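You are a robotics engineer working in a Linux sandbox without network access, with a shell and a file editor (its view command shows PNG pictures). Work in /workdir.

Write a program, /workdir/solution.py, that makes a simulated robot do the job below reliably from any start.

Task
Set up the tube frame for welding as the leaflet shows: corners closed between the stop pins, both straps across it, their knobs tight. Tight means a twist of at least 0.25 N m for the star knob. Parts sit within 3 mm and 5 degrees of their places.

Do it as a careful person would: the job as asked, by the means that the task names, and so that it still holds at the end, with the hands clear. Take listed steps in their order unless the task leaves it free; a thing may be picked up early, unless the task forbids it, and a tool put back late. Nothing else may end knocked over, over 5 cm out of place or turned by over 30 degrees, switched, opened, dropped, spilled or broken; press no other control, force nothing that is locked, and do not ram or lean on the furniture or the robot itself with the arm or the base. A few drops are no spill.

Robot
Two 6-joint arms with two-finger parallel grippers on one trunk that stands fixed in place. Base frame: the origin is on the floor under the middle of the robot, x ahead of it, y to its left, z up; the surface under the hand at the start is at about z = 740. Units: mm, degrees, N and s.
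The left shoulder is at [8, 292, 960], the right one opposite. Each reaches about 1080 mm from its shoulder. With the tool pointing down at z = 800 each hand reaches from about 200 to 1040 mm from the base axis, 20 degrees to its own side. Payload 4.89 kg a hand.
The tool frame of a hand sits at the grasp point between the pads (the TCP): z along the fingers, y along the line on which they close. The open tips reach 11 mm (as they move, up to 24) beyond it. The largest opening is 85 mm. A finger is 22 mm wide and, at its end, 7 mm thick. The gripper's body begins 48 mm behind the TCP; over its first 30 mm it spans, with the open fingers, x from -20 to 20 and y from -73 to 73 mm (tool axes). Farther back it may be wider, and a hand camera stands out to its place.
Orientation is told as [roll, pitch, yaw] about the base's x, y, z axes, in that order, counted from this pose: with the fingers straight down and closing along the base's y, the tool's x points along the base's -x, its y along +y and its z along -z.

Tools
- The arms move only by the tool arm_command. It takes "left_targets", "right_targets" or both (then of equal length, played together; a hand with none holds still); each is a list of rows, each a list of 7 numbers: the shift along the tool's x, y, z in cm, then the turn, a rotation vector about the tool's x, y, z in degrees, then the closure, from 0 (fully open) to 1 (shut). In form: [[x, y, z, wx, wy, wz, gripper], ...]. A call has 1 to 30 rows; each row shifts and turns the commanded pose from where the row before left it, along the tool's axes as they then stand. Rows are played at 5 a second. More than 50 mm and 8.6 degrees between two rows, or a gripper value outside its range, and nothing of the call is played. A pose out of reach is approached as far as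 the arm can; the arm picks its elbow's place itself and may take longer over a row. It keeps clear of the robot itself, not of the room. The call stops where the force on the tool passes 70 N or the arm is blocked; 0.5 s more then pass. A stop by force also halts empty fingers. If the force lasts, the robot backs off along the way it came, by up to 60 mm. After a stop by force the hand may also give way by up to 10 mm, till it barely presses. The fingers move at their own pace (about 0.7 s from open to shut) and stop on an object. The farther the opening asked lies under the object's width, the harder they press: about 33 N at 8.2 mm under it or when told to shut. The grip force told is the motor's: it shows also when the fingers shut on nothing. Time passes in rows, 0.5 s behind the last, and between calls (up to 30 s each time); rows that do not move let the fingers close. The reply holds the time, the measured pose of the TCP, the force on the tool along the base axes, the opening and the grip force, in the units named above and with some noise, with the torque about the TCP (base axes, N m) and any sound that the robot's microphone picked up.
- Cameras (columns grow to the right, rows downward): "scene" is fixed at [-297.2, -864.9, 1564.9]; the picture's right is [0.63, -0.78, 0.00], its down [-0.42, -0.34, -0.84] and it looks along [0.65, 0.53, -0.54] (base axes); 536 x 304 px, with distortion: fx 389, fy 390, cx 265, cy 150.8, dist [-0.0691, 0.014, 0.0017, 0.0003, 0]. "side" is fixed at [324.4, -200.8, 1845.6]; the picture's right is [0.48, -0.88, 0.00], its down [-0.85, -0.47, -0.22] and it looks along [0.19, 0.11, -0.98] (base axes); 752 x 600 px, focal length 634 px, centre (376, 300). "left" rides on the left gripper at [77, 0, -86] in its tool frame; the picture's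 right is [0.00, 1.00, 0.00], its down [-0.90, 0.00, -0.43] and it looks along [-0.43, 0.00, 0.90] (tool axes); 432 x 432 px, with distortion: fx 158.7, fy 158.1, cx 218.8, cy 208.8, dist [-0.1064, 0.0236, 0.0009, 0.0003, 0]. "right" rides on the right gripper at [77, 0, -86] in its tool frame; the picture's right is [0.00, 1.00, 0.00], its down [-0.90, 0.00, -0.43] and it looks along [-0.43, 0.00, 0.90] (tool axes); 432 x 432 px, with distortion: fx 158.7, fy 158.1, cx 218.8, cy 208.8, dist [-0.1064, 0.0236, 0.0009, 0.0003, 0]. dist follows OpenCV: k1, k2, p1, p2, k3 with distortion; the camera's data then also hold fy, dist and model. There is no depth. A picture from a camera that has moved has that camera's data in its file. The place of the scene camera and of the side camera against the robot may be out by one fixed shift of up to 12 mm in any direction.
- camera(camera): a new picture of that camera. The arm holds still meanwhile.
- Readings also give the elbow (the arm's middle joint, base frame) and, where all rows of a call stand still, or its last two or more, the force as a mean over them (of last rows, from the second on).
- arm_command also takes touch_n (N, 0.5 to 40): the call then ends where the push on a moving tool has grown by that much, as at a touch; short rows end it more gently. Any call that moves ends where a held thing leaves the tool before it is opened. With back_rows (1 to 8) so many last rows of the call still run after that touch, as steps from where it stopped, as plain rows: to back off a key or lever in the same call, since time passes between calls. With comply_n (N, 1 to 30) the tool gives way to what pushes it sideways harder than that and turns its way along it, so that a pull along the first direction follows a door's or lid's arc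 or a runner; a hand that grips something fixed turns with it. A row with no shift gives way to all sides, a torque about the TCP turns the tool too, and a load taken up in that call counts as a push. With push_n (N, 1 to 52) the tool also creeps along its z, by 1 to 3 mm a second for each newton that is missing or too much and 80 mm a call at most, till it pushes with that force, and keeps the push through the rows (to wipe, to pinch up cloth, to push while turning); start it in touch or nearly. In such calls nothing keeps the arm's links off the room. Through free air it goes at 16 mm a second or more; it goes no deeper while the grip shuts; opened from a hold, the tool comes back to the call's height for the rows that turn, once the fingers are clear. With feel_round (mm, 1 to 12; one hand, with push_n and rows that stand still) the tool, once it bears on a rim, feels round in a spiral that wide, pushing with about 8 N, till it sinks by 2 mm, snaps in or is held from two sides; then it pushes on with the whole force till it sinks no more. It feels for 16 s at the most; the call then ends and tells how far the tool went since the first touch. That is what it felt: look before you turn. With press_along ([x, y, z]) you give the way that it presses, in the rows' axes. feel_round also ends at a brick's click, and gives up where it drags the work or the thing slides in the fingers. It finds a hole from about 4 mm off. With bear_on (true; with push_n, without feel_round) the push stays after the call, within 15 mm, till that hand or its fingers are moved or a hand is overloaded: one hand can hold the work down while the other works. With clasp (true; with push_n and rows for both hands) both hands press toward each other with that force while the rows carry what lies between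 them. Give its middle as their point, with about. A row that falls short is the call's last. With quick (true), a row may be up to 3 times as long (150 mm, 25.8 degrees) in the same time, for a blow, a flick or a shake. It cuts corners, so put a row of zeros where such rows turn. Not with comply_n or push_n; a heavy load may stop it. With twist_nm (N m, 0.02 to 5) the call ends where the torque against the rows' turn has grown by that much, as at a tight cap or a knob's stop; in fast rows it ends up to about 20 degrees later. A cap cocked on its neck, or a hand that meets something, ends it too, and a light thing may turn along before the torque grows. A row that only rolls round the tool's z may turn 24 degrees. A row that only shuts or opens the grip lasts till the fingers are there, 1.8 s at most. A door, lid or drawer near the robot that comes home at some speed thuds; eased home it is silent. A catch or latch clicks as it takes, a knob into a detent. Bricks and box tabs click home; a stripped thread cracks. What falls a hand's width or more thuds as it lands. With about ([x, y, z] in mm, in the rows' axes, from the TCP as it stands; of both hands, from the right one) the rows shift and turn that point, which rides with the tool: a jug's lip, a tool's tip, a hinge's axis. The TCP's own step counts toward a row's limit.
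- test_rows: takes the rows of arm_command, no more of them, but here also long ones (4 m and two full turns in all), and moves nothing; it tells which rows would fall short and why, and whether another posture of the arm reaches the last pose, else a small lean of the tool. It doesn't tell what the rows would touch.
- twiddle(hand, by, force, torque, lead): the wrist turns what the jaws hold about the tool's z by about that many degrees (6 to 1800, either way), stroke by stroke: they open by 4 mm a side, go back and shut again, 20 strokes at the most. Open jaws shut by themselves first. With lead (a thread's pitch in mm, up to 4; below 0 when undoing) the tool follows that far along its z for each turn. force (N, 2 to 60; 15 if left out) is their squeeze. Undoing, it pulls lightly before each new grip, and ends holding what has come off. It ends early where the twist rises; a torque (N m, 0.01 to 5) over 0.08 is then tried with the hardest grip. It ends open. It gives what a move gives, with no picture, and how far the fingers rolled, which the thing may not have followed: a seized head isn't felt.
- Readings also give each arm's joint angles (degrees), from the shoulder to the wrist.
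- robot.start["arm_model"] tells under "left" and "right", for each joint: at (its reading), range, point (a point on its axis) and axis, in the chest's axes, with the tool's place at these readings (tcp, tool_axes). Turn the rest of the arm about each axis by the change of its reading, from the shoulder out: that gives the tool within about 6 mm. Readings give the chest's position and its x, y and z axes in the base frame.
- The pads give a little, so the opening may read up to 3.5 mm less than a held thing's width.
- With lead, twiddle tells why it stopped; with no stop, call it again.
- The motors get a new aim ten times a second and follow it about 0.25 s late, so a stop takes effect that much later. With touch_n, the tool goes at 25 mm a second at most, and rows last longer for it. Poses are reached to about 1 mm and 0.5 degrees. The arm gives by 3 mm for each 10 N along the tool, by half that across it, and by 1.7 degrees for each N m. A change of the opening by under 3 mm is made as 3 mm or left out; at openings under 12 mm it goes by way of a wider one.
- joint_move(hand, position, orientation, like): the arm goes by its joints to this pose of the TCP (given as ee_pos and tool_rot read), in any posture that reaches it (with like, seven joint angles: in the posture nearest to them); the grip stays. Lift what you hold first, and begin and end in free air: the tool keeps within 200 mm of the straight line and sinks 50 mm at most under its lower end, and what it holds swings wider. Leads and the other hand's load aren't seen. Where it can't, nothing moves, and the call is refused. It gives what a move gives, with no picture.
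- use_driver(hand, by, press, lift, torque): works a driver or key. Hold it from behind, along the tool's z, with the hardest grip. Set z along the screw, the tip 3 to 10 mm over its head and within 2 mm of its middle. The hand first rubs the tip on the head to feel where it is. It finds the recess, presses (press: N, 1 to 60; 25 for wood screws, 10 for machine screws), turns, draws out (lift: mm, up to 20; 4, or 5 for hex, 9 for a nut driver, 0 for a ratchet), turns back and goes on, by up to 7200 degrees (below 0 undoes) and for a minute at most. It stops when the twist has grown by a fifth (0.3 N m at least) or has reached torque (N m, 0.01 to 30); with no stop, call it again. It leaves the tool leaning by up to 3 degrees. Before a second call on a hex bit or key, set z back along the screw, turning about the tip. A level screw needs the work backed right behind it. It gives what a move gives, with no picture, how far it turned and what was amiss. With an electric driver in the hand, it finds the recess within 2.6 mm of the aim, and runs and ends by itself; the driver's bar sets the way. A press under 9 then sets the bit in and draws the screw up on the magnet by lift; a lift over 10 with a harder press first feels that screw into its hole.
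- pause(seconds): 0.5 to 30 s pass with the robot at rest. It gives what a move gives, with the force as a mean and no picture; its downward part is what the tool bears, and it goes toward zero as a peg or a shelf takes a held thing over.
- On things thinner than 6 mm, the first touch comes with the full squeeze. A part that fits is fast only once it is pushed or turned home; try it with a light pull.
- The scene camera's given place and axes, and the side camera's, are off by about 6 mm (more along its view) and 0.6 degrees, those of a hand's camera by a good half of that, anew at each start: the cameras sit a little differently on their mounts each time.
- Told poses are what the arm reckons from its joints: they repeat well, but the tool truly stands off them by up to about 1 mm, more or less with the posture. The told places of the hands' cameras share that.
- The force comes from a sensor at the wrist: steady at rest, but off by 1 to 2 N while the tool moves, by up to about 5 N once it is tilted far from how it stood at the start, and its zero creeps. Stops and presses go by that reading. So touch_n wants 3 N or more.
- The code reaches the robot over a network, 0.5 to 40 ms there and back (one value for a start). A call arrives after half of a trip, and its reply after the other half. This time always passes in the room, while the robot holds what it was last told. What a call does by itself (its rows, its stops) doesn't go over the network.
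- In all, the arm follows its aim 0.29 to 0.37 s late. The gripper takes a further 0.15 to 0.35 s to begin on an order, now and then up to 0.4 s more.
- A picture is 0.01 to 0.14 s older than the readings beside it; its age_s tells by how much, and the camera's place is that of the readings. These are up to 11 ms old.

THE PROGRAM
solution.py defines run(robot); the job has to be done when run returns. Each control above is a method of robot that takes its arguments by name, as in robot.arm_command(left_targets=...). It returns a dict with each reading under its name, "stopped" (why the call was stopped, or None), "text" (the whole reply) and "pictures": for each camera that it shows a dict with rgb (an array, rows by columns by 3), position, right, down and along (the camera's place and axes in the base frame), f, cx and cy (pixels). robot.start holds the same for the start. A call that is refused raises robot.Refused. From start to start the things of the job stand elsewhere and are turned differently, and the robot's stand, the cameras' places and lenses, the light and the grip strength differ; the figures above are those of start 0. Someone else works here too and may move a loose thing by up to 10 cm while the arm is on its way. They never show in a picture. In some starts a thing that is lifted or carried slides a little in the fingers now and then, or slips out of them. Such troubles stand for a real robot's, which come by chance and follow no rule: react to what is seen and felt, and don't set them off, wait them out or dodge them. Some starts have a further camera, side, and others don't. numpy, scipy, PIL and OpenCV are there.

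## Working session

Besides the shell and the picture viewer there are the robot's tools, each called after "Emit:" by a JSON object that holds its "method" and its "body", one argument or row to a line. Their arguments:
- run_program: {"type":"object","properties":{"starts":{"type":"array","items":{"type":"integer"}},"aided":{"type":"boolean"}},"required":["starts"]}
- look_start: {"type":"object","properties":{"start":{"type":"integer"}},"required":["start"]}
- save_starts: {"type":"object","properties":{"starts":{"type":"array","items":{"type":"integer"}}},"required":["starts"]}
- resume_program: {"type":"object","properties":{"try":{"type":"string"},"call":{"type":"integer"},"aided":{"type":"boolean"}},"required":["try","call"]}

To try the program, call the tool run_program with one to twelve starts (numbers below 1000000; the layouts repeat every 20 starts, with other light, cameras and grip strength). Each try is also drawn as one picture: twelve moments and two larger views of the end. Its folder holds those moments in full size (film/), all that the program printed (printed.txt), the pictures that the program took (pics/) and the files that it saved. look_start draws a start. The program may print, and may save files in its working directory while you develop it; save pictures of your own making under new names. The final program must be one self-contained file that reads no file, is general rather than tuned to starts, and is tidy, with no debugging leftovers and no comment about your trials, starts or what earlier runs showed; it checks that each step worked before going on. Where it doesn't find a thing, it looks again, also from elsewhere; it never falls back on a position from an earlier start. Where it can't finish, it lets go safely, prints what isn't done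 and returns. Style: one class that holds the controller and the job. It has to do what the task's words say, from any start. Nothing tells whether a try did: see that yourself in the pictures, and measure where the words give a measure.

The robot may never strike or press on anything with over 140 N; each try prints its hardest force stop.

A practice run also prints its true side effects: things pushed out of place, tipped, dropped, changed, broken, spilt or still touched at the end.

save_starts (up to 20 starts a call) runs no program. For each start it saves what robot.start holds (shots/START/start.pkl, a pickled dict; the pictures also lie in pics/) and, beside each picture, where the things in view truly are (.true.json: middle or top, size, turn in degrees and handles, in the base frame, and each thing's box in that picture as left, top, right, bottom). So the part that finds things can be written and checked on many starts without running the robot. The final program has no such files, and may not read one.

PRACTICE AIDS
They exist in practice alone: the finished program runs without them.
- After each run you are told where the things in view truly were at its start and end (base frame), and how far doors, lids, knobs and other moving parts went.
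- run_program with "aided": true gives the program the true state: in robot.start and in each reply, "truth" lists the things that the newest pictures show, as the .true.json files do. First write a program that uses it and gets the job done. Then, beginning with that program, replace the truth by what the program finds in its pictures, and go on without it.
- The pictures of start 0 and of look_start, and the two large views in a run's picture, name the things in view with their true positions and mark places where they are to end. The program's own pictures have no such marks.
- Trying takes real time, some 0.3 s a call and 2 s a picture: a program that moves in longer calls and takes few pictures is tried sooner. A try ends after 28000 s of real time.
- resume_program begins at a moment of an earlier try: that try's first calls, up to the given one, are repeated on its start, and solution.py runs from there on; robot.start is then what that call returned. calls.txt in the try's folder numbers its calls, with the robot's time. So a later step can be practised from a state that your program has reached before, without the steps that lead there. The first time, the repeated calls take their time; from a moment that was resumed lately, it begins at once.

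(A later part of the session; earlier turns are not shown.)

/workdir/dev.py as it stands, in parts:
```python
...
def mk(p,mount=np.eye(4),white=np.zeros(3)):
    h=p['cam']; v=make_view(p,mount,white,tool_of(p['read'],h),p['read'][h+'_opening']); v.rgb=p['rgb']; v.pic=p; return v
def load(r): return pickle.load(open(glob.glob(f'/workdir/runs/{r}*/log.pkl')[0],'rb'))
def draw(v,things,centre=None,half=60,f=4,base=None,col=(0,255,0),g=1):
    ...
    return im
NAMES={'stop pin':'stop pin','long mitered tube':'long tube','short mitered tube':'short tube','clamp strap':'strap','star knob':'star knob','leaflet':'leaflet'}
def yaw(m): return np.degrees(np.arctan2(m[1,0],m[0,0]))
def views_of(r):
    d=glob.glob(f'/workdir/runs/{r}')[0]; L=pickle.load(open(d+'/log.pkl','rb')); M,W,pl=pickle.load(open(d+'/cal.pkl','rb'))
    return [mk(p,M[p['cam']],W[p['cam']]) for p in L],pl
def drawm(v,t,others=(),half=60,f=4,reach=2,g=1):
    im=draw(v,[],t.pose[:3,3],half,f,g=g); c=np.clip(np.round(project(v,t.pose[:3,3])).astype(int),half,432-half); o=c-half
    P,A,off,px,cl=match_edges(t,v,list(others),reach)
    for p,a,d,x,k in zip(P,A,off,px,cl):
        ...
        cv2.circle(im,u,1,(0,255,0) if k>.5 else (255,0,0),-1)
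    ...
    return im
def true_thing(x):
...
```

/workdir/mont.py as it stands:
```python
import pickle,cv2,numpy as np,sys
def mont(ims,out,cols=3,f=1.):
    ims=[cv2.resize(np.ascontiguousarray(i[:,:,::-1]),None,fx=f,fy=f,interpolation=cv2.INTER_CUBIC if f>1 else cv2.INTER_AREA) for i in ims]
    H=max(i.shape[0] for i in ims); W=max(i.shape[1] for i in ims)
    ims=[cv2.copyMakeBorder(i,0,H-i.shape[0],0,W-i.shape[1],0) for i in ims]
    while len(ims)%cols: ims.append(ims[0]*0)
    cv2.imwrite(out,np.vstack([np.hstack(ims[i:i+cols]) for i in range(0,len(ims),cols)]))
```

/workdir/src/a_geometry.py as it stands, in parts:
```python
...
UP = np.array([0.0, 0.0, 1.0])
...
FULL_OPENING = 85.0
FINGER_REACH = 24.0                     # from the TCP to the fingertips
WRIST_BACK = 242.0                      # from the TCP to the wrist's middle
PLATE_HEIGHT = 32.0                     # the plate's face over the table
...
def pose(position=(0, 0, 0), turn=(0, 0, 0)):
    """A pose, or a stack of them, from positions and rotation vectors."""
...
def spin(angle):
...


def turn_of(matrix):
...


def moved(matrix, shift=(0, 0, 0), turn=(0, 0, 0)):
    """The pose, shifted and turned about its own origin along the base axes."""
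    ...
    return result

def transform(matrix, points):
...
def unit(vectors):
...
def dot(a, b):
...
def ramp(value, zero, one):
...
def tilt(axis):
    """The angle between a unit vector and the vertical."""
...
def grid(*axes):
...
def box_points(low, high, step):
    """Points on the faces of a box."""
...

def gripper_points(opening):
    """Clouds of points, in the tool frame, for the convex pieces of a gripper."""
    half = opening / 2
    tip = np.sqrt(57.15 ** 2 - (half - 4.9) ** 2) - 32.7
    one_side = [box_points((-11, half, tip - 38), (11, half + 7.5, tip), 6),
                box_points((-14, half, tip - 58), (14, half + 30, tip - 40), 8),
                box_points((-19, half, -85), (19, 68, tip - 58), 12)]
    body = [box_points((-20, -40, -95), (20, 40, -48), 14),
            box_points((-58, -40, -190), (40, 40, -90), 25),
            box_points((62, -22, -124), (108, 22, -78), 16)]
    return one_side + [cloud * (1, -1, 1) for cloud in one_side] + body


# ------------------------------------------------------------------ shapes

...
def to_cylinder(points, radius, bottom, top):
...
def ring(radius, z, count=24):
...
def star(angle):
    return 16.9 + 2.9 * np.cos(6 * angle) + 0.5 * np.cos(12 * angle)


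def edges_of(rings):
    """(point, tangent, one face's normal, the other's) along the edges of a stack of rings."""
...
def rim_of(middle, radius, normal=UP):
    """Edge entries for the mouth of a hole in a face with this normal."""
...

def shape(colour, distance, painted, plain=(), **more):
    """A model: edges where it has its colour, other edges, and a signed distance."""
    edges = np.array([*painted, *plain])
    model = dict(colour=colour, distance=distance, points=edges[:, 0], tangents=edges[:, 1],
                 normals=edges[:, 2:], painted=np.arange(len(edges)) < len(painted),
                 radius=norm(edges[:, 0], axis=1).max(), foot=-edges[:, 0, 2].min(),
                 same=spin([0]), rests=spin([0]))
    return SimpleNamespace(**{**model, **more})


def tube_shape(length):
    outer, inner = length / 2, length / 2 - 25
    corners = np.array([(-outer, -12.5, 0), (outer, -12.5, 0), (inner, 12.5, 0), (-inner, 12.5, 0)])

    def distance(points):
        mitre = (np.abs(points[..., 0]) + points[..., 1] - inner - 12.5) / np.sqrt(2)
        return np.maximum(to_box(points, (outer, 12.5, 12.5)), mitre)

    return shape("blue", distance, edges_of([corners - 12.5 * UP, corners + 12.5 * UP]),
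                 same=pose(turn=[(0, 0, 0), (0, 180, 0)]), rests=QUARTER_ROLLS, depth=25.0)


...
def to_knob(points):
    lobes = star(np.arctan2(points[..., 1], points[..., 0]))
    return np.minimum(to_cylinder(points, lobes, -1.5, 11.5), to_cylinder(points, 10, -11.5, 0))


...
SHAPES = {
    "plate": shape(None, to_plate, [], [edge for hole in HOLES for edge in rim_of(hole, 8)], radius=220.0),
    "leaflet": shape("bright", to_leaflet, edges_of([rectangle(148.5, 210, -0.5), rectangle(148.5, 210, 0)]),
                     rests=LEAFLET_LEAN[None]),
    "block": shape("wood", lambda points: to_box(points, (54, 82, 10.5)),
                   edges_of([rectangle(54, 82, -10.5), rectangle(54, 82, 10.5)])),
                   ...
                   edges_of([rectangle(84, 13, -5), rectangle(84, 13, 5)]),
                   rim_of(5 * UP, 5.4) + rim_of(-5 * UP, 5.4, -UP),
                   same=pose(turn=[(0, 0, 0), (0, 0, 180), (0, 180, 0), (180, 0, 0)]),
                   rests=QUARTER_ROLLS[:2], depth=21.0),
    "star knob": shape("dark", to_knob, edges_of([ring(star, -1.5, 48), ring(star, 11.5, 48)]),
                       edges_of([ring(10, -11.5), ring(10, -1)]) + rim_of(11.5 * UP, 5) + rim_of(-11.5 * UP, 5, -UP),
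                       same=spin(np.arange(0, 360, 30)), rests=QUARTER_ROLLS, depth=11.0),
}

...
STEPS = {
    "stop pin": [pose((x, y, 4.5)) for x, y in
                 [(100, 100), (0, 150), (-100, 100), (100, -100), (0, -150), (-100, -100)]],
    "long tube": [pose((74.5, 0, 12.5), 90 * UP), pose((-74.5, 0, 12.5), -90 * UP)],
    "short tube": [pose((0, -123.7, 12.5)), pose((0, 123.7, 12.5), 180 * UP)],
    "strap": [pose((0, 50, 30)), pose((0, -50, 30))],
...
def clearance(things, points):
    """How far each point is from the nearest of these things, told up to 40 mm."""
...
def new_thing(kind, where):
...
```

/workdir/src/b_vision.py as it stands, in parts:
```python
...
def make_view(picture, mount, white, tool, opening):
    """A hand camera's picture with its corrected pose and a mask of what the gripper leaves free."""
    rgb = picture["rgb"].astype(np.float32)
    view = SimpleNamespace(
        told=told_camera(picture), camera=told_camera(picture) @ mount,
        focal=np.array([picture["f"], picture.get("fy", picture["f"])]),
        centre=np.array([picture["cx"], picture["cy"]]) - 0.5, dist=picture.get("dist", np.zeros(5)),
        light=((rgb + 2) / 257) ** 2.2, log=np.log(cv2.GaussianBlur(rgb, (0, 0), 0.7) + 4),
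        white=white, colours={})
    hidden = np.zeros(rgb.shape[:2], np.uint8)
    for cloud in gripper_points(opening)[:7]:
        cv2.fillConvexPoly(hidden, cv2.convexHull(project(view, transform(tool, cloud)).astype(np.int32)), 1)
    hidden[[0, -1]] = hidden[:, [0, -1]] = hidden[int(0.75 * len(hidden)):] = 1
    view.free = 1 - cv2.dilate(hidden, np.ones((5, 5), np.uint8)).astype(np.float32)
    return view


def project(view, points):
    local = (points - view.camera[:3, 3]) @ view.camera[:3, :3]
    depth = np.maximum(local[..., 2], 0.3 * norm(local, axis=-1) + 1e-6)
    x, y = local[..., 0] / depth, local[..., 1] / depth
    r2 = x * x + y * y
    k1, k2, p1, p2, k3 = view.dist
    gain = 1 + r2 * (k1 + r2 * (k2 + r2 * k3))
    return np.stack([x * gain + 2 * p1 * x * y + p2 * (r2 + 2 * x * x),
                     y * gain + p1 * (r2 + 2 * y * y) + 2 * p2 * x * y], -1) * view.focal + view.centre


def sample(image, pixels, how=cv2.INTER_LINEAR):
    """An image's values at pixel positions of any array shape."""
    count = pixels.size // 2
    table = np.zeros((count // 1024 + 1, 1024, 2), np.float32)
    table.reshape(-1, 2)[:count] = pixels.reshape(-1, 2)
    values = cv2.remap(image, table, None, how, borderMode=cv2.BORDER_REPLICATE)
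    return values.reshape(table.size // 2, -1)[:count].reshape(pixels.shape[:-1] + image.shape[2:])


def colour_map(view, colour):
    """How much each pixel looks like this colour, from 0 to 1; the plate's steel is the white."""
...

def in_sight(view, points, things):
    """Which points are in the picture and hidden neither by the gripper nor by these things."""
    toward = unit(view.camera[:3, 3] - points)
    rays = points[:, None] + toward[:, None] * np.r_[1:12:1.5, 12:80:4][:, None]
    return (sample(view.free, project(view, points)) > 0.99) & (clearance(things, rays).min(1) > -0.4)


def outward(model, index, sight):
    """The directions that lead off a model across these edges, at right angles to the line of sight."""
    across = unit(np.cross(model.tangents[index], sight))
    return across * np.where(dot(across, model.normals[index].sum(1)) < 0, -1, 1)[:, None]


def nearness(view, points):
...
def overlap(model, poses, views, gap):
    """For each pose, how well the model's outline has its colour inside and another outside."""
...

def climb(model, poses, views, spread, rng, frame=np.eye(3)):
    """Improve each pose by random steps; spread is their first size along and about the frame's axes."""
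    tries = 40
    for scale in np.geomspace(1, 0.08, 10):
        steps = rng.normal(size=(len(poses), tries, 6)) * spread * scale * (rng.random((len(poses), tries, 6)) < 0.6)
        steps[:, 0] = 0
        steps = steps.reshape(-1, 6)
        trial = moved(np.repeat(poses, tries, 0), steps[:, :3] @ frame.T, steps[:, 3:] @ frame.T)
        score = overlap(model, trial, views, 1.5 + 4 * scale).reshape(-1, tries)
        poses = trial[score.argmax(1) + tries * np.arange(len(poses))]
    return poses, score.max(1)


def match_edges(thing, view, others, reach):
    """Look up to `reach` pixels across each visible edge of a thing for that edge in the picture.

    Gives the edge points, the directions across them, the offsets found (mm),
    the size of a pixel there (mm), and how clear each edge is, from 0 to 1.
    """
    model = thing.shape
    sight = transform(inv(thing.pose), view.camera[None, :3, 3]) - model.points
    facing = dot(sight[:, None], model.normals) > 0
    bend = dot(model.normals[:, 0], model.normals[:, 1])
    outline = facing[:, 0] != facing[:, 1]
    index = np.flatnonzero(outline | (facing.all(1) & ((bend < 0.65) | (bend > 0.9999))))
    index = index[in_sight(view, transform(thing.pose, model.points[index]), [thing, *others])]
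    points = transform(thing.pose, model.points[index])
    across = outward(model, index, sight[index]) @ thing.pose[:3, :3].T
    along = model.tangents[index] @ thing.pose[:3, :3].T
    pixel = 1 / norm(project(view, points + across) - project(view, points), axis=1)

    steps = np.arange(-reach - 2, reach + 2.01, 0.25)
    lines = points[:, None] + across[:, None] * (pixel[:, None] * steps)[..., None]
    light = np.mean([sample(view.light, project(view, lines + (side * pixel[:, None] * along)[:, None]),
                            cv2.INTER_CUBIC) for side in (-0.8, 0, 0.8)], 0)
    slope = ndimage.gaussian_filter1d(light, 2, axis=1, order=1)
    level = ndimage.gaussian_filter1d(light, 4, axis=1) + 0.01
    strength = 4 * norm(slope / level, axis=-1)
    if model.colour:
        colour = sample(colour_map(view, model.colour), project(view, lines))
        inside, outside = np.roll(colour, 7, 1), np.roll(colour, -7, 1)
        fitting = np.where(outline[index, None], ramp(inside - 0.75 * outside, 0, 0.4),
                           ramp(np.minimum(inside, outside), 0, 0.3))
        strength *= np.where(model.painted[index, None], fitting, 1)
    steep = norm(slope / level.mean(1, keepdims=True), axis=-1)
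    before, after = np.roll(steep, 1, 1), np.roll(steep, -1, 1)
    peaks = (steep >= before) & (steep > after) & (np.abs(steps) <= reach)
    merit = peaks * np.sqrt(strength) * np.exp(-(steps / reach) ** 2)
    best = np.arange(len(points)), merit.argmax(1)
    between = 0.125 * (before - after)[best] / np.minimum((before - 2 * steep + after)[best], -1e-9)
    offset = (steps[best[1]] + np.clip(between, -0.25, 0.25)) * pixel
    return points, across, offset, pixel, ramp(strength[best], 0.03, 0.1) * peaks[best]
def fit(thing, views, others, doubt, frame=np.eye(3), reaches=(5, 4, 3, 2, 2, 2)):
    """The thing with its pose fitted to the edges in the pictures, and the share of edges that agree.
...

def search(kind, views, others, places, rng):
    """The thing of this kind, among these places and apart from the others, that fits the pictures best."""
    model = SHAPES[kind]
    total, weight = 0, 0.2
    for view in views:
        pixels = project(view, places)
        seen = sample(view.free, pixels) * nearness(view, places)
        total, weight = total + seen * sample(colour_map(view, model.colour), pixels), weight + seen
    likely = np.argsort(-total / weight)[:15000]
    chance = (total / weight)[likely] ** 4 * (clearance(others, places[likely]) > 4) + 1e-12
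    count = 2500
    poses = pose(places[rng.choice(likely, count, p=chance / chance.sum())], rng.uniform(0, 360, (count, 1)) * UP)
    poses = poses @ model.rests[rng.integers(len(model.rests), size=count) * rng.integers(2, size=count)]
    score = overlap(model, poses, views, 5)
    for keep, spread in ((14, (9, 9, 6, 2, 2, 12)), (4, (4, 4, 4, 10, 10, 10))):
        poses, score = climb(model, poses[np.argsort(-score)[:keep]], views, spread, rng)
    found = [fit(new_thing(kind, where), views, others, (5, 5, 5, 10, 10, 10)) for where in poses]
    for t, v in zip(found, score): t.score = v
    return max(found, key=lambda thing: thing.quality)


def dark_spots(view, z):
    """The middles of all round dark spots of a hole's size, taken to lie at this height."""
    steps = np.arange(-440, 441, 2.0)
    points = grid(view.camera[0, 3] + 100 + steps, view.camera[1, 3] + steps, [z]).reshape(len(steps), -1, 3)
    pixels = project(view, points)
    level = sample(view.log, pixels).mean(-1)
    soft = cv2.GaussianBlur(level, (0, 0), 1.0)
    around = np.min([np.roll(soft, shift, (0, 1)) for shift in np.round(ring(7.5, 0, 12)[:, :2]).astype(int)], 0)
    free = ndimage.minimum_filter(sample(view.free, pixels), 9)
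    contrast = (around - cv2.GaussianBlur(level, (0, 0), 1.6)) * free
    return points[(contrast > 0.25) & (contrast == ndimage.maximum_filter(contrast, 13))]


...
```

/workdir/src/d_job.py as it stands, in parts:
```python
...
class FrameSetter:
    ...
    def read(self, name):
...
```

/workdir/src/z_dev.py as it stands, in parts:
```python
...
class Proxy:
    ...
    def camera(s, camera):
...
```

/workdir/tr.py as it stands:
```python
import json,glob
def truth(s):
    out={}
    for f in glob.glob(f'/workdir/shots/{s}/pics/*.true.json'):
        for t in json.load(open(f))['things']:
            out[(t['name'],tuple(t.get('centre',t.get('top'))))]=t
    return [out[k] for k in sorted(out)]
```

View /workdir/v/a.png

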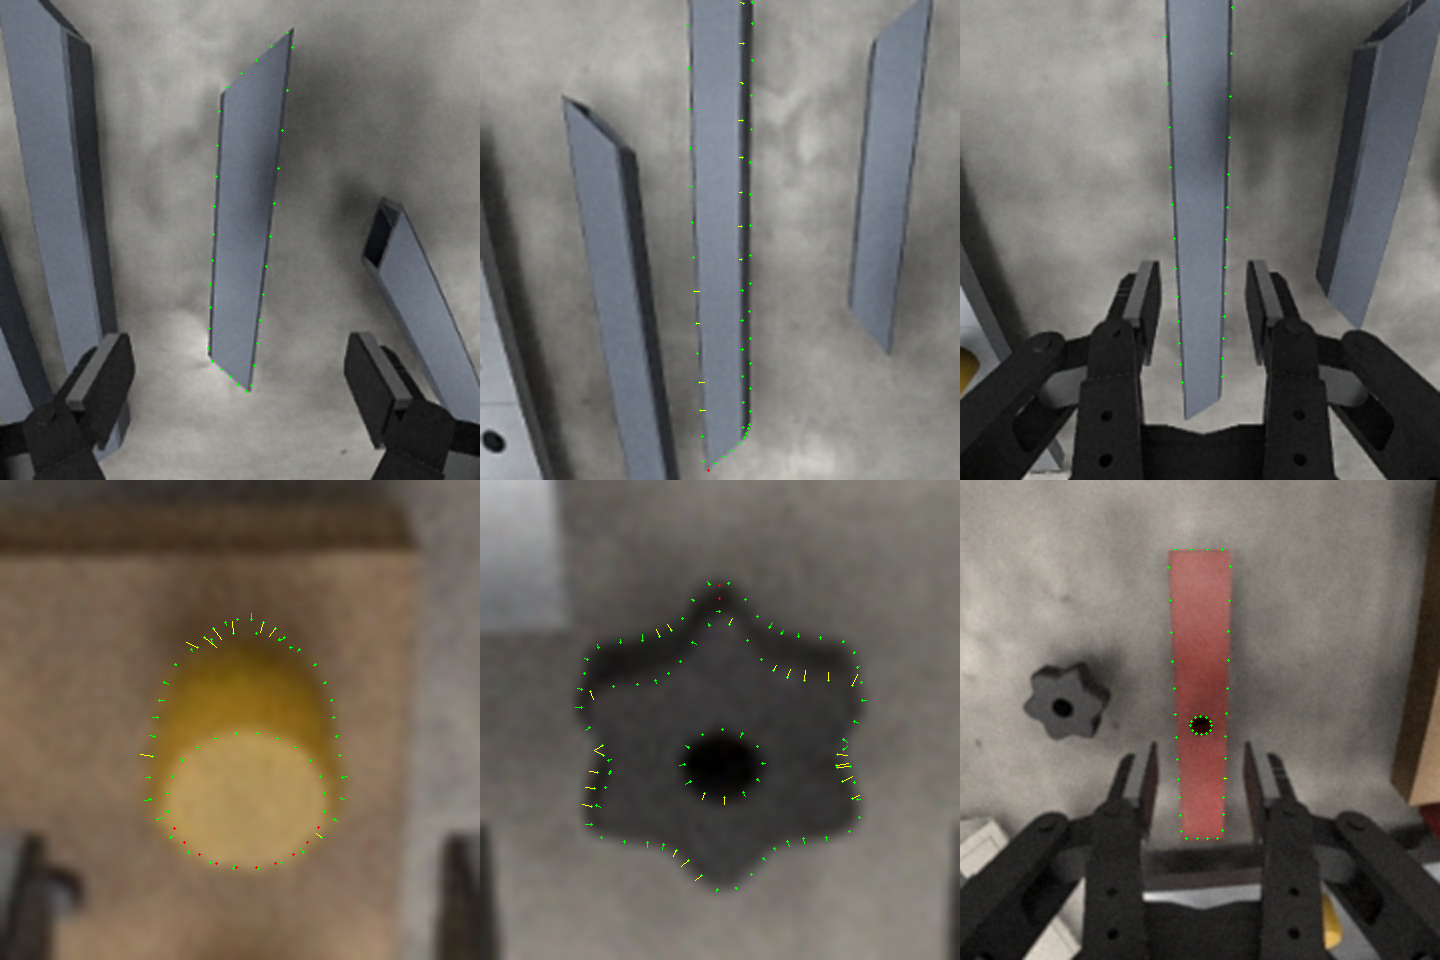

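```bash
cd /workdir && cat > t8.py <<'E'
from dev import *
C=pickle.load(open('cal.pkl','rb')); L=load('005'); L7=load('007');L3=load('003'); ims=[]
def vw(p,r='004'): m,w,_=C[r,p['cam']]; return mk(p,m,w)
for p,r,c,h in [(L7[16],'007',(595,-251,784),30),(L7[15],'007',(770,-32,784),30),(L7[21],'007',(816,-487,751),40),(L7[22],'007',(816,-487,751),40),(L[2],'004',(715,-41,800),40),(L[62],'004',(615,-90,835),40),(L[57],'004',(615,-190,828),40),(L3[13],'004',(735,-443,755),40)]:
    ims.append(draw(vw(p,r),[],c,h,int(240/h),g=.6)[20:460,20:460])
mont(ims,'v/a.png',4)
v=vw(L3[13]); a=np.radians(np.arange(0,360,5.)); rs=np.arange(10,24,.1)
c=np.array([735,-443,763.])
for it in range(3):
    d=np.c_[np.cos(a+np.radians(118)),np.sin(a+np.radians(118)),0*a]
    P=sample(v.light.mean(-1),project(v,c+d[:,None]*rs[:,None]),cv2.INTER_CUBIC); G=np.abs(ndimage.gaussian_filter1d(np.log(P),4,order=1)); 
    r=rs[np.argmax((G>.4*G.max(1,keepdims=True))&(G>np.roll(G,-1,1)),1)]
    A=np.c_[d[:,:2],1+0*a,np.cos(6*a),np.sin(6*a),np.cos(12*a),np.cos(18*a)]; s=least_squares(lambda x:A@x-r,np.r_[0,0,17,0,0,0,0],loss='cauchy',f_scale=.3).x; c[:2]+=s[:2]
print(c,s); print(np.median(r.reshape(6,12),0))
E
python t8.py
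```

```text
[ 735.56 -443.04  763.  ] [-0.02 -0.05 16.61  2.38 -0.29 -0.05  0.  ]
[18.75 18.8  17.75 16.2  15.15 14.6  14.05 14.8  15.9  16.9  18.15 18.65]
```

View /workdir/v/a.png

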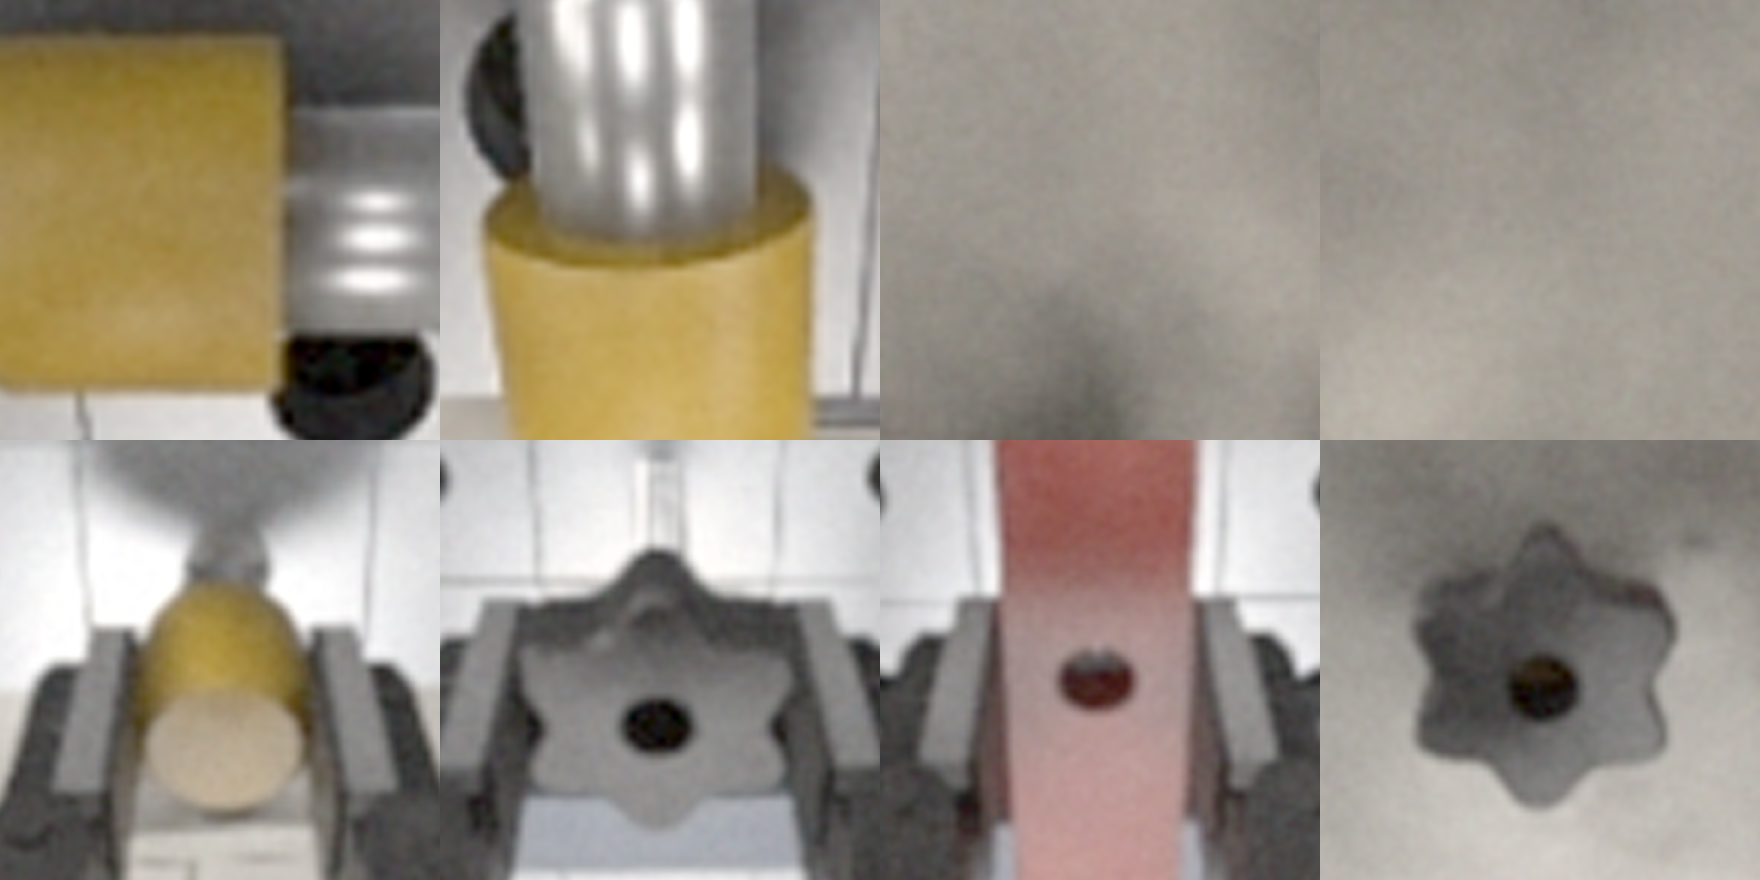

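```bash
cd /workdir && cat > t9.py <<'E'
from dev import *
C=pickle.load(open('cal.pkl','rb')); L=load('005'); L7=load('007');L3=load('003'); ims=[]
def vw(p,r='004'): m,w,_=C[r,p['cam']]; return mk(p,m,w)
def knob(x):
    r0,a1,a2,zb,zc,ins,rh=x; st=lambda a:r0+a1*np.cos(6*a)+a2*np.cos(12*a)
    def dist(p):
        l=st(np.arctan2(p[...,1],p[...,0]))*(1-(1-ins)*ramp(p[...,2],zc,11.5)); return np.minimum(to_cylinder(p,l,zb,11.5),to_cylinder(p,10,-11.5,0))
    return shape('dark',dist,edges_of([ring(st,zb,48),ring(st,zc,48),ring(st,11.5,48)*(ins,ins,1)]),rim_of(11.5*UP,rh))
def pin(x):
    r,zc,rt,zb=x
    def dist(p): return np.minimum(to_cylinder(p,r-(r-rt)*ramp(p[...,2],zc,20.5),zb,20.5),to_cylinder(p,7.8,-20.5,0))
    return shape('yellow',dist,edges_of([ring(r,zb),ring(r,zc),ring(rt,20.5)]),edges_of([ring(7.8,-20.5),ring(7.8,-4)]))
V5=[vw(p) for p in L]
blk=new_thing('block',pose((505,-440,750.5))); pl=new_thing('plate',pose((615,-140,772)))
cases={'star knob':[([V5[60],V5[61],vw(L3[12])],pose((756,-340,751.5),-93*UP)),([V5[68],V5[69],vw(L3[13]),V5[55],V5[56]],pose((735,-443,751.5),118*UP))],
 'stop pin':[([V5[0],V5[1],vw(L3[11])],pose((475,-382,765.5))),([V5[3],V5[4],V5[7],V5[8]],pose((715,-40,776.5))),([V5[8],V5[9],V5[13]],pose((615,10,776.5)))]}
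def ev(kind,sh,show=False):
    SHAPES[kind]=sh; E=[]
    for V,P in cases[kind]:
        r=fit(new_thing(kind,P),V,[blk,pl],(2,2,.3,.3,.3,3),reaches=(2,2))
        for v in V:
            _,_,off,px,cl=match_edges(r,v,[blk,pl],2); E.append(np.average(np.minimum((off/px)**2,1),weights=cl+1e-6))
        if show:
            print(r.pose[:3,3]-P[:3,3],r.quality); ims.extend(drawm(v,r,[blk,pl],36,6,g=.7) for v in (V[0],V[-1]))
    return np.mean(E)
for kind,f,x,d in (('star knob',knob,[18,2.6,0,0,9.5,.92,5],[.4,.3,.2,1.5,1,.02,.3]),('stop pin',pin,[12.5,16,10,-4.5],[.2,2,.4,.5])):
    x=np.array(x,float); d=np.array(d); b=ev(kind,f(x))
    for it in range(5):
        for i in range(len(x)):
            for sg in (1,-1):
                y=x.copy(); y[i]+=sg*d[i]*(1 if it<3 else .5); e=ev(kind,f(y))
                if e<b: b,x=e,y; break
    print(kind,x,b); ev(kind,f(x),True)
mont(ims[:8],'v/a.png',4)
E
python t9.py
```

```text
star knob [18.2   2.3   0.1  -1.5   9.5   0.88  5.3 ] 0.12867128105254483
[-0.82  0.27  0.62] 0.9479473750101471
[0.18 0.21 0.79] 0.94193968332713Traceback (most recent call last):
  File "/workdir/t9.py", line 27, in <module>
    x=np.array(x,float); d=np.array(d); b=ev(kind,f(x))
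                                          ~~^^^^^^^^^^^
  File "/workdir/t9.py", line 22, in ev
    _,_,off,px,cl=match_edges(r,v,[blk,pl],2); E.append(np.average(np.minimum((off/px)**2,1),weights=cl+1e-6))
                                                        ~~~~~~~~~~^^^^^^^^^^^^^^^^^^^^^^^^^^^^^^^^^^^^^^^^^^^
    raise ZeroDivisionError(
        "Weights sum to zero, can't be normalized")
ZeroDivisionError: Weights sum to zero, can't be normalized
```

View /workdir/v/a.png

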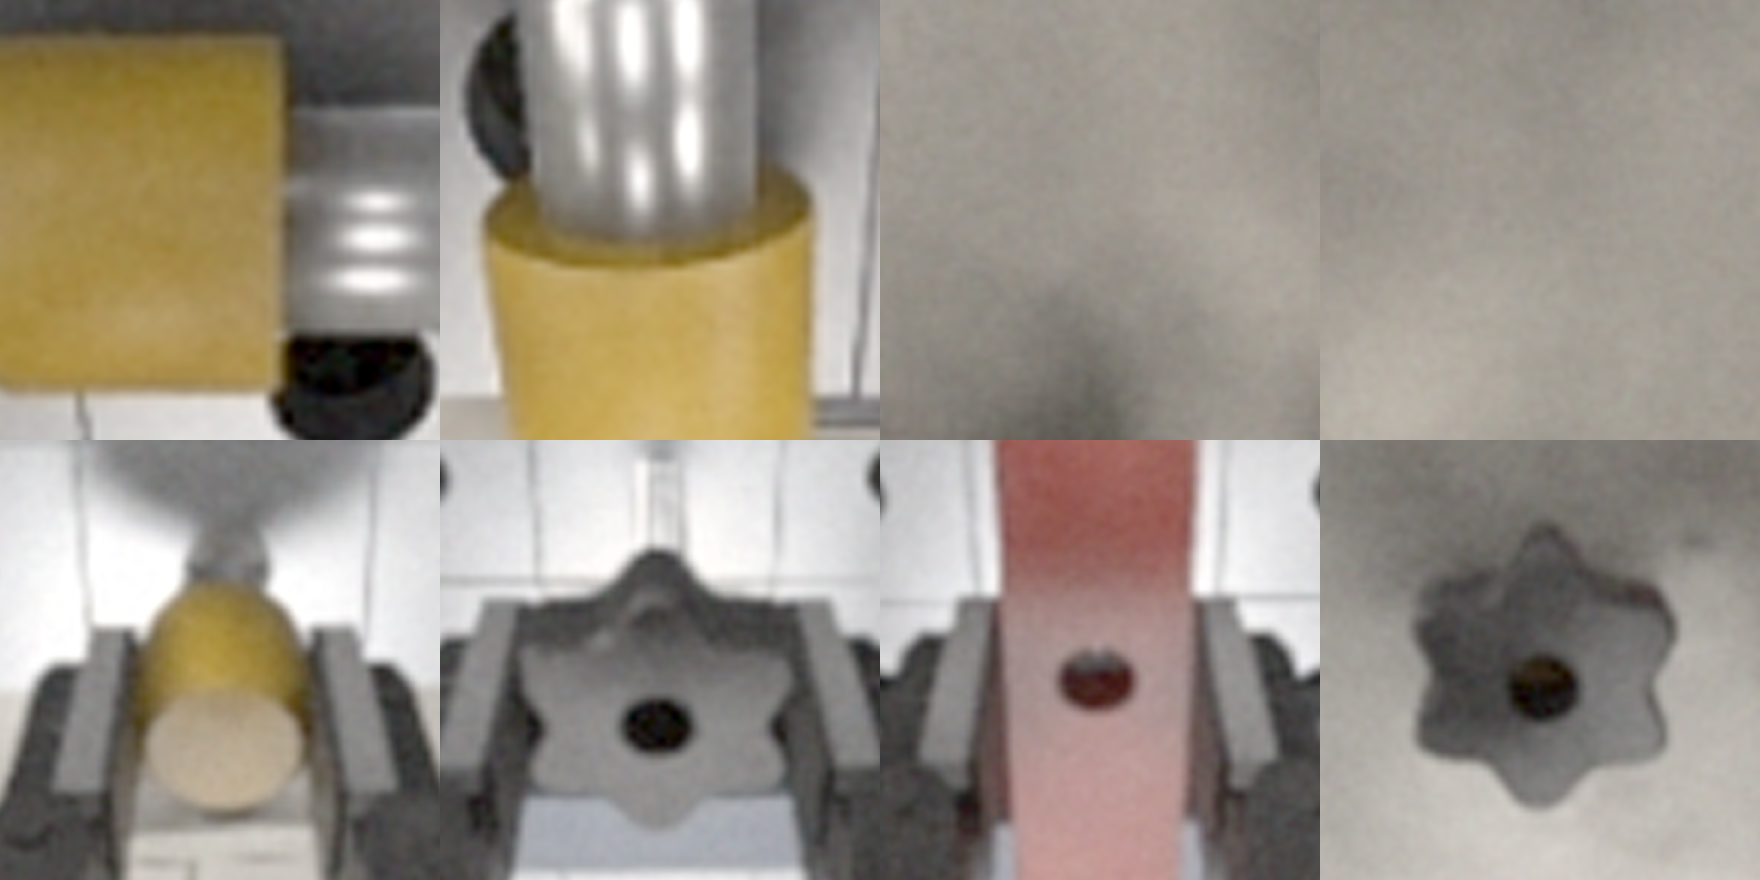

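```bash
cd /workdir && sed -i 's/E.append(np.average(np.minimum((off\/px)\*\*2,1),weights=cl+1e-6))/E.append((np.minimum((off\/px)**2,1)*cl).sum()\/(cl.sum()+1e-6))/; s/\[18,2.6,0,0,9.5,.92,5\]/[18.2,2.3,0,-1.5,9.5,.88,5.3]/; s/mont(ims\[:8\],.v\/a.png.,4)/mont(ims[2:8],"v\/a.png",3)/' t9.py && python t9.py
```

```text
star knob [18.2   2.6   0.1  -1.5   9.5   0.87  5.3 ] 0.14099669185688407
[-0.84  0.25  0.67] 0.9339112129462236
[0.23 0.24 0.78] 0.9238228424325047
stop pin [12.5 17.   9.8 -2.5] 0.09117318397334642
[-0.6  -0.27  0.34] 0.5654350014289198
[-0.87 -0.39  0.05] 0.5148753819609913
[-0.74 -0.13  0.07] 0.5268487134222307
```

View /workdir/v/a.png

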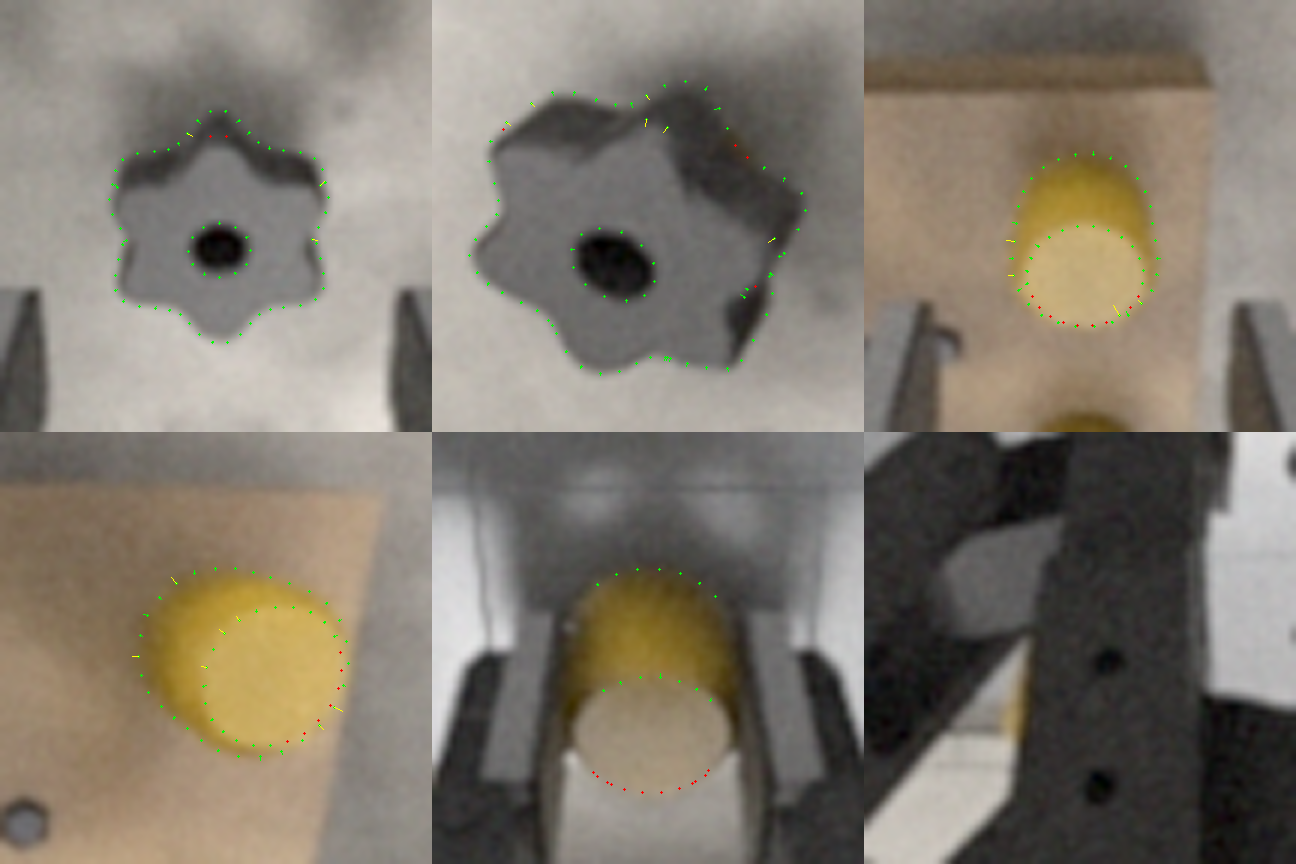

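```bash
cd /workdir && python - <<'E'
import re
s=open('src/a_geometry.py').read()
a=s.index('def gripper_points'); b=s.index('# ------------------------------------------------------------------ shapes')
s=s[:a]+'''def finger_reach(opening):
    """How far the fingertips stand beyond the TCP."""
    return np.sqrt(57.15 ** 2 - (opening / 2 - 4.9) ** 2) - 32.7


def gripper_boxes(opening):
    """Opposite corners, in the tool frame, of boxes round the fingers, the gripper's body and the camera."""
    half, tip = opening / 2, finger_reach(opening)
    finger = np.array([[(-11, half, tip - 38), (11, half + 7.5, tip)],
                       [(-14, half, tip - 58), (14, half + 30, tip - 38)],
                       [(-19, half, -85), (19, 68, tip - 58)]])
    return np.r_[finger, finger * (1, -1, 1), [[(-20, -40, -95), (20, 40, -48)],
                                               [(-58, -40, -190), (40, 40, -90)],
                                               [(62, -22, -124), (108, 22, -78)]]]


'''+s[b:]
s=s.replace("    return 16.9 + 2.9 * np.cos(6 * angle) + 0.5 * np.cos(12 * angle)","    return 18.2 + 2.5 * np.cos(6 * angle)")
s=s.replace("lobes = star(np.arctan2(points[..., 1], points[..., 0]))","lobes = star(np.arctan2(points[..., 1], points[..., 0])) * (1 - 0.11 * ramp(points[..., 2], 9.5, 11.5))")
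s=s.replace('''shape("dark", to_knob, edges_of([ring(star, -1.5, 48), ring(star, 11.5, 48)]),
                       edges_of([ring(10, -11.5), ring(10, -1)]) + rim_of(11.5 * UP, 5) + rim_of(-11.5 * UP, 5, -UP),
                       same=spin(np.arange(0, 360, 30))''','''shape("dark", to_knob,
                       edges_of([ring(star, -1.5, 48), ring(star, 9.5, 48), ring(star, 11.5, 48) * (0.89, 0.89, 1)]),
                       edges_of([ring(10, -11.5), ring(10, -1)]) + rims_of_bore(5.3, 11.5),
                       same=spin(np.arange(0, 360, 60))''')
s=s.replace("rim_of(5 * UP, 5.4) + rim_of(-5 * UP, 5.4, -UP)","rims_of_bore(5.4, 5)")
s=s.replace('''def shape(''','''def rims_of_bore(radius, half_length):
    return rim_of(half_length * UP, radius) + rim_of(-half_length * UP, radius, -UP)


def shape(''')
s=s.replace("same=spin([0]), rests=spin([0]))","creases=True, same=spin([0]), rests=spin([0]))")
s=s.replace("same=pose(turn=[(0, 0, 0), (0, 180, 0)]), rests","creases=False, same=pose(turn=[(0, 0, 0), (0, 180, 0)]), rests")
s=s.replace("FINGER_REACH = 24.0                     # from the TCP to the fingertips\n","")
s=s.replace('''    "block": shape''','''    "tin": shape("green", lambda points: to_cylinder(points, 33, -75, 75), edges_of([ring(33, -75), ring(33, 75)])),
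    "block": shape''')
open('src/a_geometry.py','w').write(s)

s=open('src/b_vision.py').read()
a=s.index("        white=white, colours={})"); b=s.index('def project')
s=s[:a]+'''        white=white, colours={}, tool=tool, boxes=gripper_boxes(opening)[:7],
        free=np.zeros(rgb.shape[:2], np.float32))
    view.free[3:int(0.75 * len(rgb)), 3:-3] = 1
    view.frame = view.free
    return masked(view, [transform(tool, box_points(*box, 100)) for box in view.boxes])


def masked(view, clouds):
    """The view without the pixels that these convex clouds of points cover."""
    covered = np.zeros(view.free.shape, np.uint8)
    for cloud in clouds:
        cv2.fillConvexPoly(covered, cv2.convexHull(project(view, cloud).round().astype(np.int32)), 1)
    return SimpleNamespace(**{**vars(view), "free": view.free * (1 - cv2.dilate(covered, None))})


'''+s[b:]
a=s.index('def in_sight'); b=s.index('def outward')
s=s[:a]+'''def ray_hits(things, points, directions):
    rays = points[:, None] + unit(directions)[:, None] * np.r_[1:12:1.5, 12:80:4][:, None]
    return clearance(things, rays).min(1) < -0.4


def in_sight(view, points, things):
    """Which points are in the picture and hidden neither by the gripper nor by these things."""
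    eye = view.camera[None, :3, 3]
    start, end = transform(inv(view.tool), eye), transform(inv(view.tool), points)
    crossing = (view.boxes - start) / (end - start + 1e-9)[:, None, None]
    enter, leave = crossing.min(2).max(-1), crossing.max(2).min(-1)
    behind_gripper = (np.maximum(enter, 0) < np.minimum(leave, 0.97)).any(1)
    return (sample(view.frame, project(view, points)) > 0.99) & ~behind_gripper & ~ray_hits(things, points, eye - points)


'''+s[b:]
a=s.index("    bend = dot(model.normals"); b=s.index("    along = model.tangents[index]")
s=s[:a]+'''    outline = facing[:, 0] != facing[:, 1]
    crease = model.creases & facing.all(1) & (np.abs(model.normals[..., 2]).max(1) > 0.99)
    index = np.flatnonzero(outline | crease)
    points = transform(thing.pose, model.points[index])
    across = outward(model, index, sight[index]) @ thing.pose[:3, :3].T
    alike = [other for other in others if other.shape.colour == model.colour]
    blends = outline[index] & ray_hits(alike, points + 2 * across, points - view.camera[:3, 3])
    shows = in_sight(view, points, [thing, *others]) & ~blends
    index, points, across = index[shows], points[shows], across[shows]
'''+s[b:]
s=s.replace("strength *= np.where(model.painted[index, None], fitting, 1)","strength = np.minimum(strength, 0.4) * np.where(model.painted[index, None], 0.25 + 0.75 * fitting, 1)")
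s=s.replace("    return values.reshape(table.size // 2, -1)[:count]","    return values.reshape(table.size // 2, -1)[:count]")
a=s.index('def search'); b=s.index('def dark_spots')
s=s[:a]+'''def search(kind, views, others, places, rng):
    """The thing of this kind, among these places and apart from the others, that fits the pictures best."""
    model = SHAPES[kind]
    known = [transform(other.pose, other.shape.points) for other in others if other.kind in STEPS]
    rest = [masked(view, known) for view in views]
    total, weight = 0, 0.2
    for view in rest:
        pixels = project(view, places)
        seen = sample(view.free, pixels) * nearness(view, places)
        total, weight = total + seen * sample(colour_map(view, model.colour), pixels), weight + seen
    likely = np.argsort(-total / weight)[:15000]
    chance = (total / weight)[likely] ** 4 * (clearance(others, places[likely]) > 4) + 1e-12

    count = 3000
    middle = pose(model.points[model.painted].mean(0) * UP)
    rests = model.rests[rng.integers(len(model.rests), size=count) * rng.integers(2, size=count)]
    poses = pose(places[rng.choice(likely, count, p=chance / chance.sum())], rng.uniform(0, 360, (count, 1)) * UP)
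    poses = poses @ rests @ inv(middle)
    poses = climb(model, poses[np.argsort(-overlap(model, poses, rest, 6))[:12]], rest, (12, 12, 6, 0, 0, 10), rng)
    poses = (poses[:3, None] @ middle @ model.rests @ inv(middle)).reshape(-1, 4, 4)
    poses = climb(model, poses, rest, (6, 6, 4, 10, 10, 10), rng)[:2]
    poses = (poses[:, None] @ middle @ model.rests[::2] @ inv(middle)).reshape(-1, 4, 4)
    found = [fit(new_thing(kind, where), views, others, (5, 5, 5, 10, 10, 10)) for where in poses]
    for thing, score in zip(found, overlap(model, np.array([thing.pose for thing in found]), rest, 3)):
        thing.score = score
    return max(found, key=lambda thing: thing.quality + thing.score)


'''+s[b:]
a=s.index('def climb'); b=s.index('def match_edges')
s=s[:a]+'''def climb(model, poses, views, spread, rng):
    """Improve each pose by random steps that shrink from `spread`; gives them with the best first."""
    tries = 32
    for scale in np.geomspace(1, 0.12, 10):
        steps = rng.normal(size=(len(poses), tries, 7)) * (rng.random((len(poses), tries, 7)) < 0.4) * scale
        steps[:, 0] = 0
        steps = steps.reshape(-1, 7) * (*spread, model.radius / 5)
        trial = moved(np.repeat(poses, tries, 0) @ pose(steps[:, 6:] * (1, 0, 0)), steps[:, :3], steps[:, 3:6])
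        score = overlap(model, trial, views, 1.5 + 4 * scale).reshape(-1, tries)
        poses = trial[score.argmax(1) + tries * np.arange(len(poses))]
    return poses[np.argsort(-score.max(1))]


'''+s[b:]
open('src/b_vision.py','w').write(s)
E
cat > t6.py <<'E'
from dev import *
rng=np.random.default_rng(0)
def rot_err(t,P):
    return min(norm(turn_of(inv(P)@t.pose@t.shape.same),axis=1)) if t.kind!='stop pin' else tilt(t.pose[:3,2])
for s in map(int,sys.argv[1:]):
    V,pl=views_of(f'008_start{s}'); V=V[-20:]; V=V[6:10]+V[16:20]
    things=[new_thing('plate',pl)]; T=[true_thing(x) for x in truth(s) if x['name']!='leaflet']; t0=time.time(); out=f'{s}'
    places=transform(pl,grid(np.arange(-240,400,7),np.arange(-560,660,7),np.arange(-26,60,8)))
    for kind,goals in [('block',[0]),*STEPS.items()]:
        R=[]
        for _ in goals:
            t=search(kind,V,things,places,rng); things.append(t)
            c=[x for x in T if x.kind==kind] or [t]
            x=min(c,key=lambda x:norm(t.pose[:3,3]-x.pose[:3,3])); R.append((norm(t.pose[:3,3]-x.pose[:3,3]),rot_err(t,x.pose),t.quality,t.score))
        R=np.array(R); out+=' | %s %.1f %.0f q%.2f s%.2f'%(kind[:7],*R[:,:2].max(0),*R[:,2:].min(0))
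    out+=' t%.0f\n    extra:'%(time.time()-t0)
    for kind in STEPS:
        t=search(kind,V,things,places,rng); out+=' %.2f/%.2f'%(t.quality,t.score)
    print(out,t.pose[:3,3]-pl[:3,3],flush=True)
E
export OMP_NUM_THREADS=1; python t6.py 1 2 3 4 6 7 > /tmp/a.txt 2>&1 & python t6.py 8 9 11 12 14 18; wait; cat /tmp/a.txt
```

```text
8 | block 0.0 0 q0.93 s0.65 | stop pi 16.0 178 q0.75 s0.80 | long tu 5.5 13 q0.72 s0.63 | short t 2.9 14 q0.65 s0.67 | strap 0.7 1 q0.97 s0.96 | star kn 1.3 3 q0.91 s0.65 t31
    extra: 0.38/0.10 0.42/0.34 0.38/0.36 0.34/0.16 0.68/0.42 [263.13 -60.47  30.39]
9 | block 0.0 0 q0.92 s0.77 | stop pi 16.1 176 q0.72 s0.81 | long tu 6.7 11 q0.39 s0.58 | short t 0.7 2 q0.73 s0.46 | strap 0.9 1 q0.94 s0.88 | star kn 0.4 3 q0.76 s0.50 t28
    extra: 0.25/0.09 0.45/0.38 0.35/0.39 0.24/0.19 0.52/0.42 [241.28 -12.45  39.05]
11 | block 0.0 0 q0.90 s0.78 | stop pi 16.9 175 q0.73 s0.81 | long tu 6.7 13 q0.69 s0.58 | short t 3.5 8 q0.83 s0.57 | strap 0.5 1 q0.97 s0.98 | star kn 1.1 2 q0.91 s0.61 t28
    extra: 0.30/0.05 0.37/0.37 0.34/0.36 0.41/0.32 0.68/0.36 [ 285.16 -288.03   42.1 ]
12 | block 0.0 0 q0.87 s0.77 | stop pi 4.2 10 q0.79 s0.71 | long tu 2.2 11 q0.67 s0.54 | short t 2.8 8 q0.81 s0.47 | strap 1.3 2 q0.92 s0.86 | star kn 1.2 2 q0.85 s0.53 t27
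    extra: 0.46/0.08 0.38/0.40 0.39/0.40 0.33/0.12 0.62/0.42 [242.5  -16.97  29.86]
14 | block 0.0 0 q0.95 s0.73 | stop pi 13.8 173 q0.78 s0.77 | long tu 13.1 104 q0.46 s0.51 | short t 2.5 6 q0.72 s0.48 | strap 0.6 1 q0.93 s0.96 | star kn 0.9 2 q0.90 s0.60 t29
    extra: 0.49/0.14 0.35/0.35 0.36/0.26 0.42/0.16 0.67/0.44 [ 237.78 -117.19   31.73]
18 | block 0.0 0 q0.93 s0.74 | stop pi 14.5 177 q0.87 s0.78 | long tu 2.7 14 q0.76 s0.62 | short t 1.3 3 q0.79 s0.49 | strap 0.5 0 q0.97 s0.98 | star kn 0.8 3 q0.90 s0.63 t29
    extra: 0.41/0.06 0.49/0.33 0.45/0.35 0.48/0.16 0.61/0.45 [ 421.45 -413.74   26.83]
1 | block 0.0 0 q0.94 s0.72 | stop pi 3.5 5 q0.87 s0.77 | long tu 4.6 10 q0.67 s0.63 | short t 0.6 1 q0.90 s0.47 | strap 0.5 3 q0.97 s0.96 | star kn 0.8 3 q0.91 s0.62 t29
    extra: 0.88/0.00 0.48/0.33 0.49/0.32 0.22/0.28 0.14/0.62 [394.83 335.75  -9.58]
2 | block 0.0 0 q0.93 s0.79 | stop pi 2.1 2 q0.98 s0.78 | long tu 4.7 8 q0.74 s0.54 | short t 5.6 19 q0.56 s0.52 | strap 0.8 2 q0.98 s0.97 | star kn 0.7 4 q0.94 s0.56 t26
    extra: 0.34/0.03 0.30/0.31 0.28/0.34 0.52/0.17 0.68/0.48 [-212.31  193.29   48.84]
3 | block 0.0 0 q0.92 s0.74 | stop pi 16.0 177 q0.79 s0.82 | long tu 1.8 7 q0.75 s0.61 | short t 3.1 2 q0.82 s0.66 | strap 1.4 1 q0.97 s0.97 | star kn 1.0 3 q0.87 s0.66 t28
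    extra: 0.47/0.09 0.61/0.35 0.50/0.35 0.60/0.13 0.69/0.46 [ 268.72 -145.34   10.16]
4 | block 0.0 0 q0.95 s0.79 | stop pi 6.8 5 q0.84 s0.66 | long tu 1.2 5 q0.86 s0.45 | short t 5.2 9 q0.73 s0.61 | strap 1.6 1 q0.96 s0.96 | star kn 1.1 2 q0.90 s0.54 t30
    extra: 0.45/0.14 0.46/0.28 0.49/0.38 0.35/0.24 0.59/0.41 [ 214.13 -125.53   13.58]
6 | block 0.0 0 q0.83 s0.73 | stop pi 4.6 5 q0.75 s0.72 | long tu 2.6 3 q0.84 s0.51 | short t 2.5 13 q0.74 s0.63 | strap 0.5 3 q0.91 s0.88 | star kn 0.7 3 q0.86 s0.53 t28
    extra: 0.38/0.07 0.39/0.35 0.32/0.36 0.37/0.14 0.61/0.40 [234.59  -0.75  43.05]
7 | block 0.0 0 q0.88 s0.71 | stop pi 16.3 177 q0.74 s0.77 | long tu 1.1 6 q0.90 s0.64 | short t 0.9 1 q0.90 s0.65 | strap 0.7 2 q0.95 s0.95 | star kn 0.7 3 q0.93 s0.57 t26
    extra: 0.38/0.06 0.43/0.38 0.38/0.34 0.45/0.16 0.66/0.43 [250.65  42.09  33.25]
```

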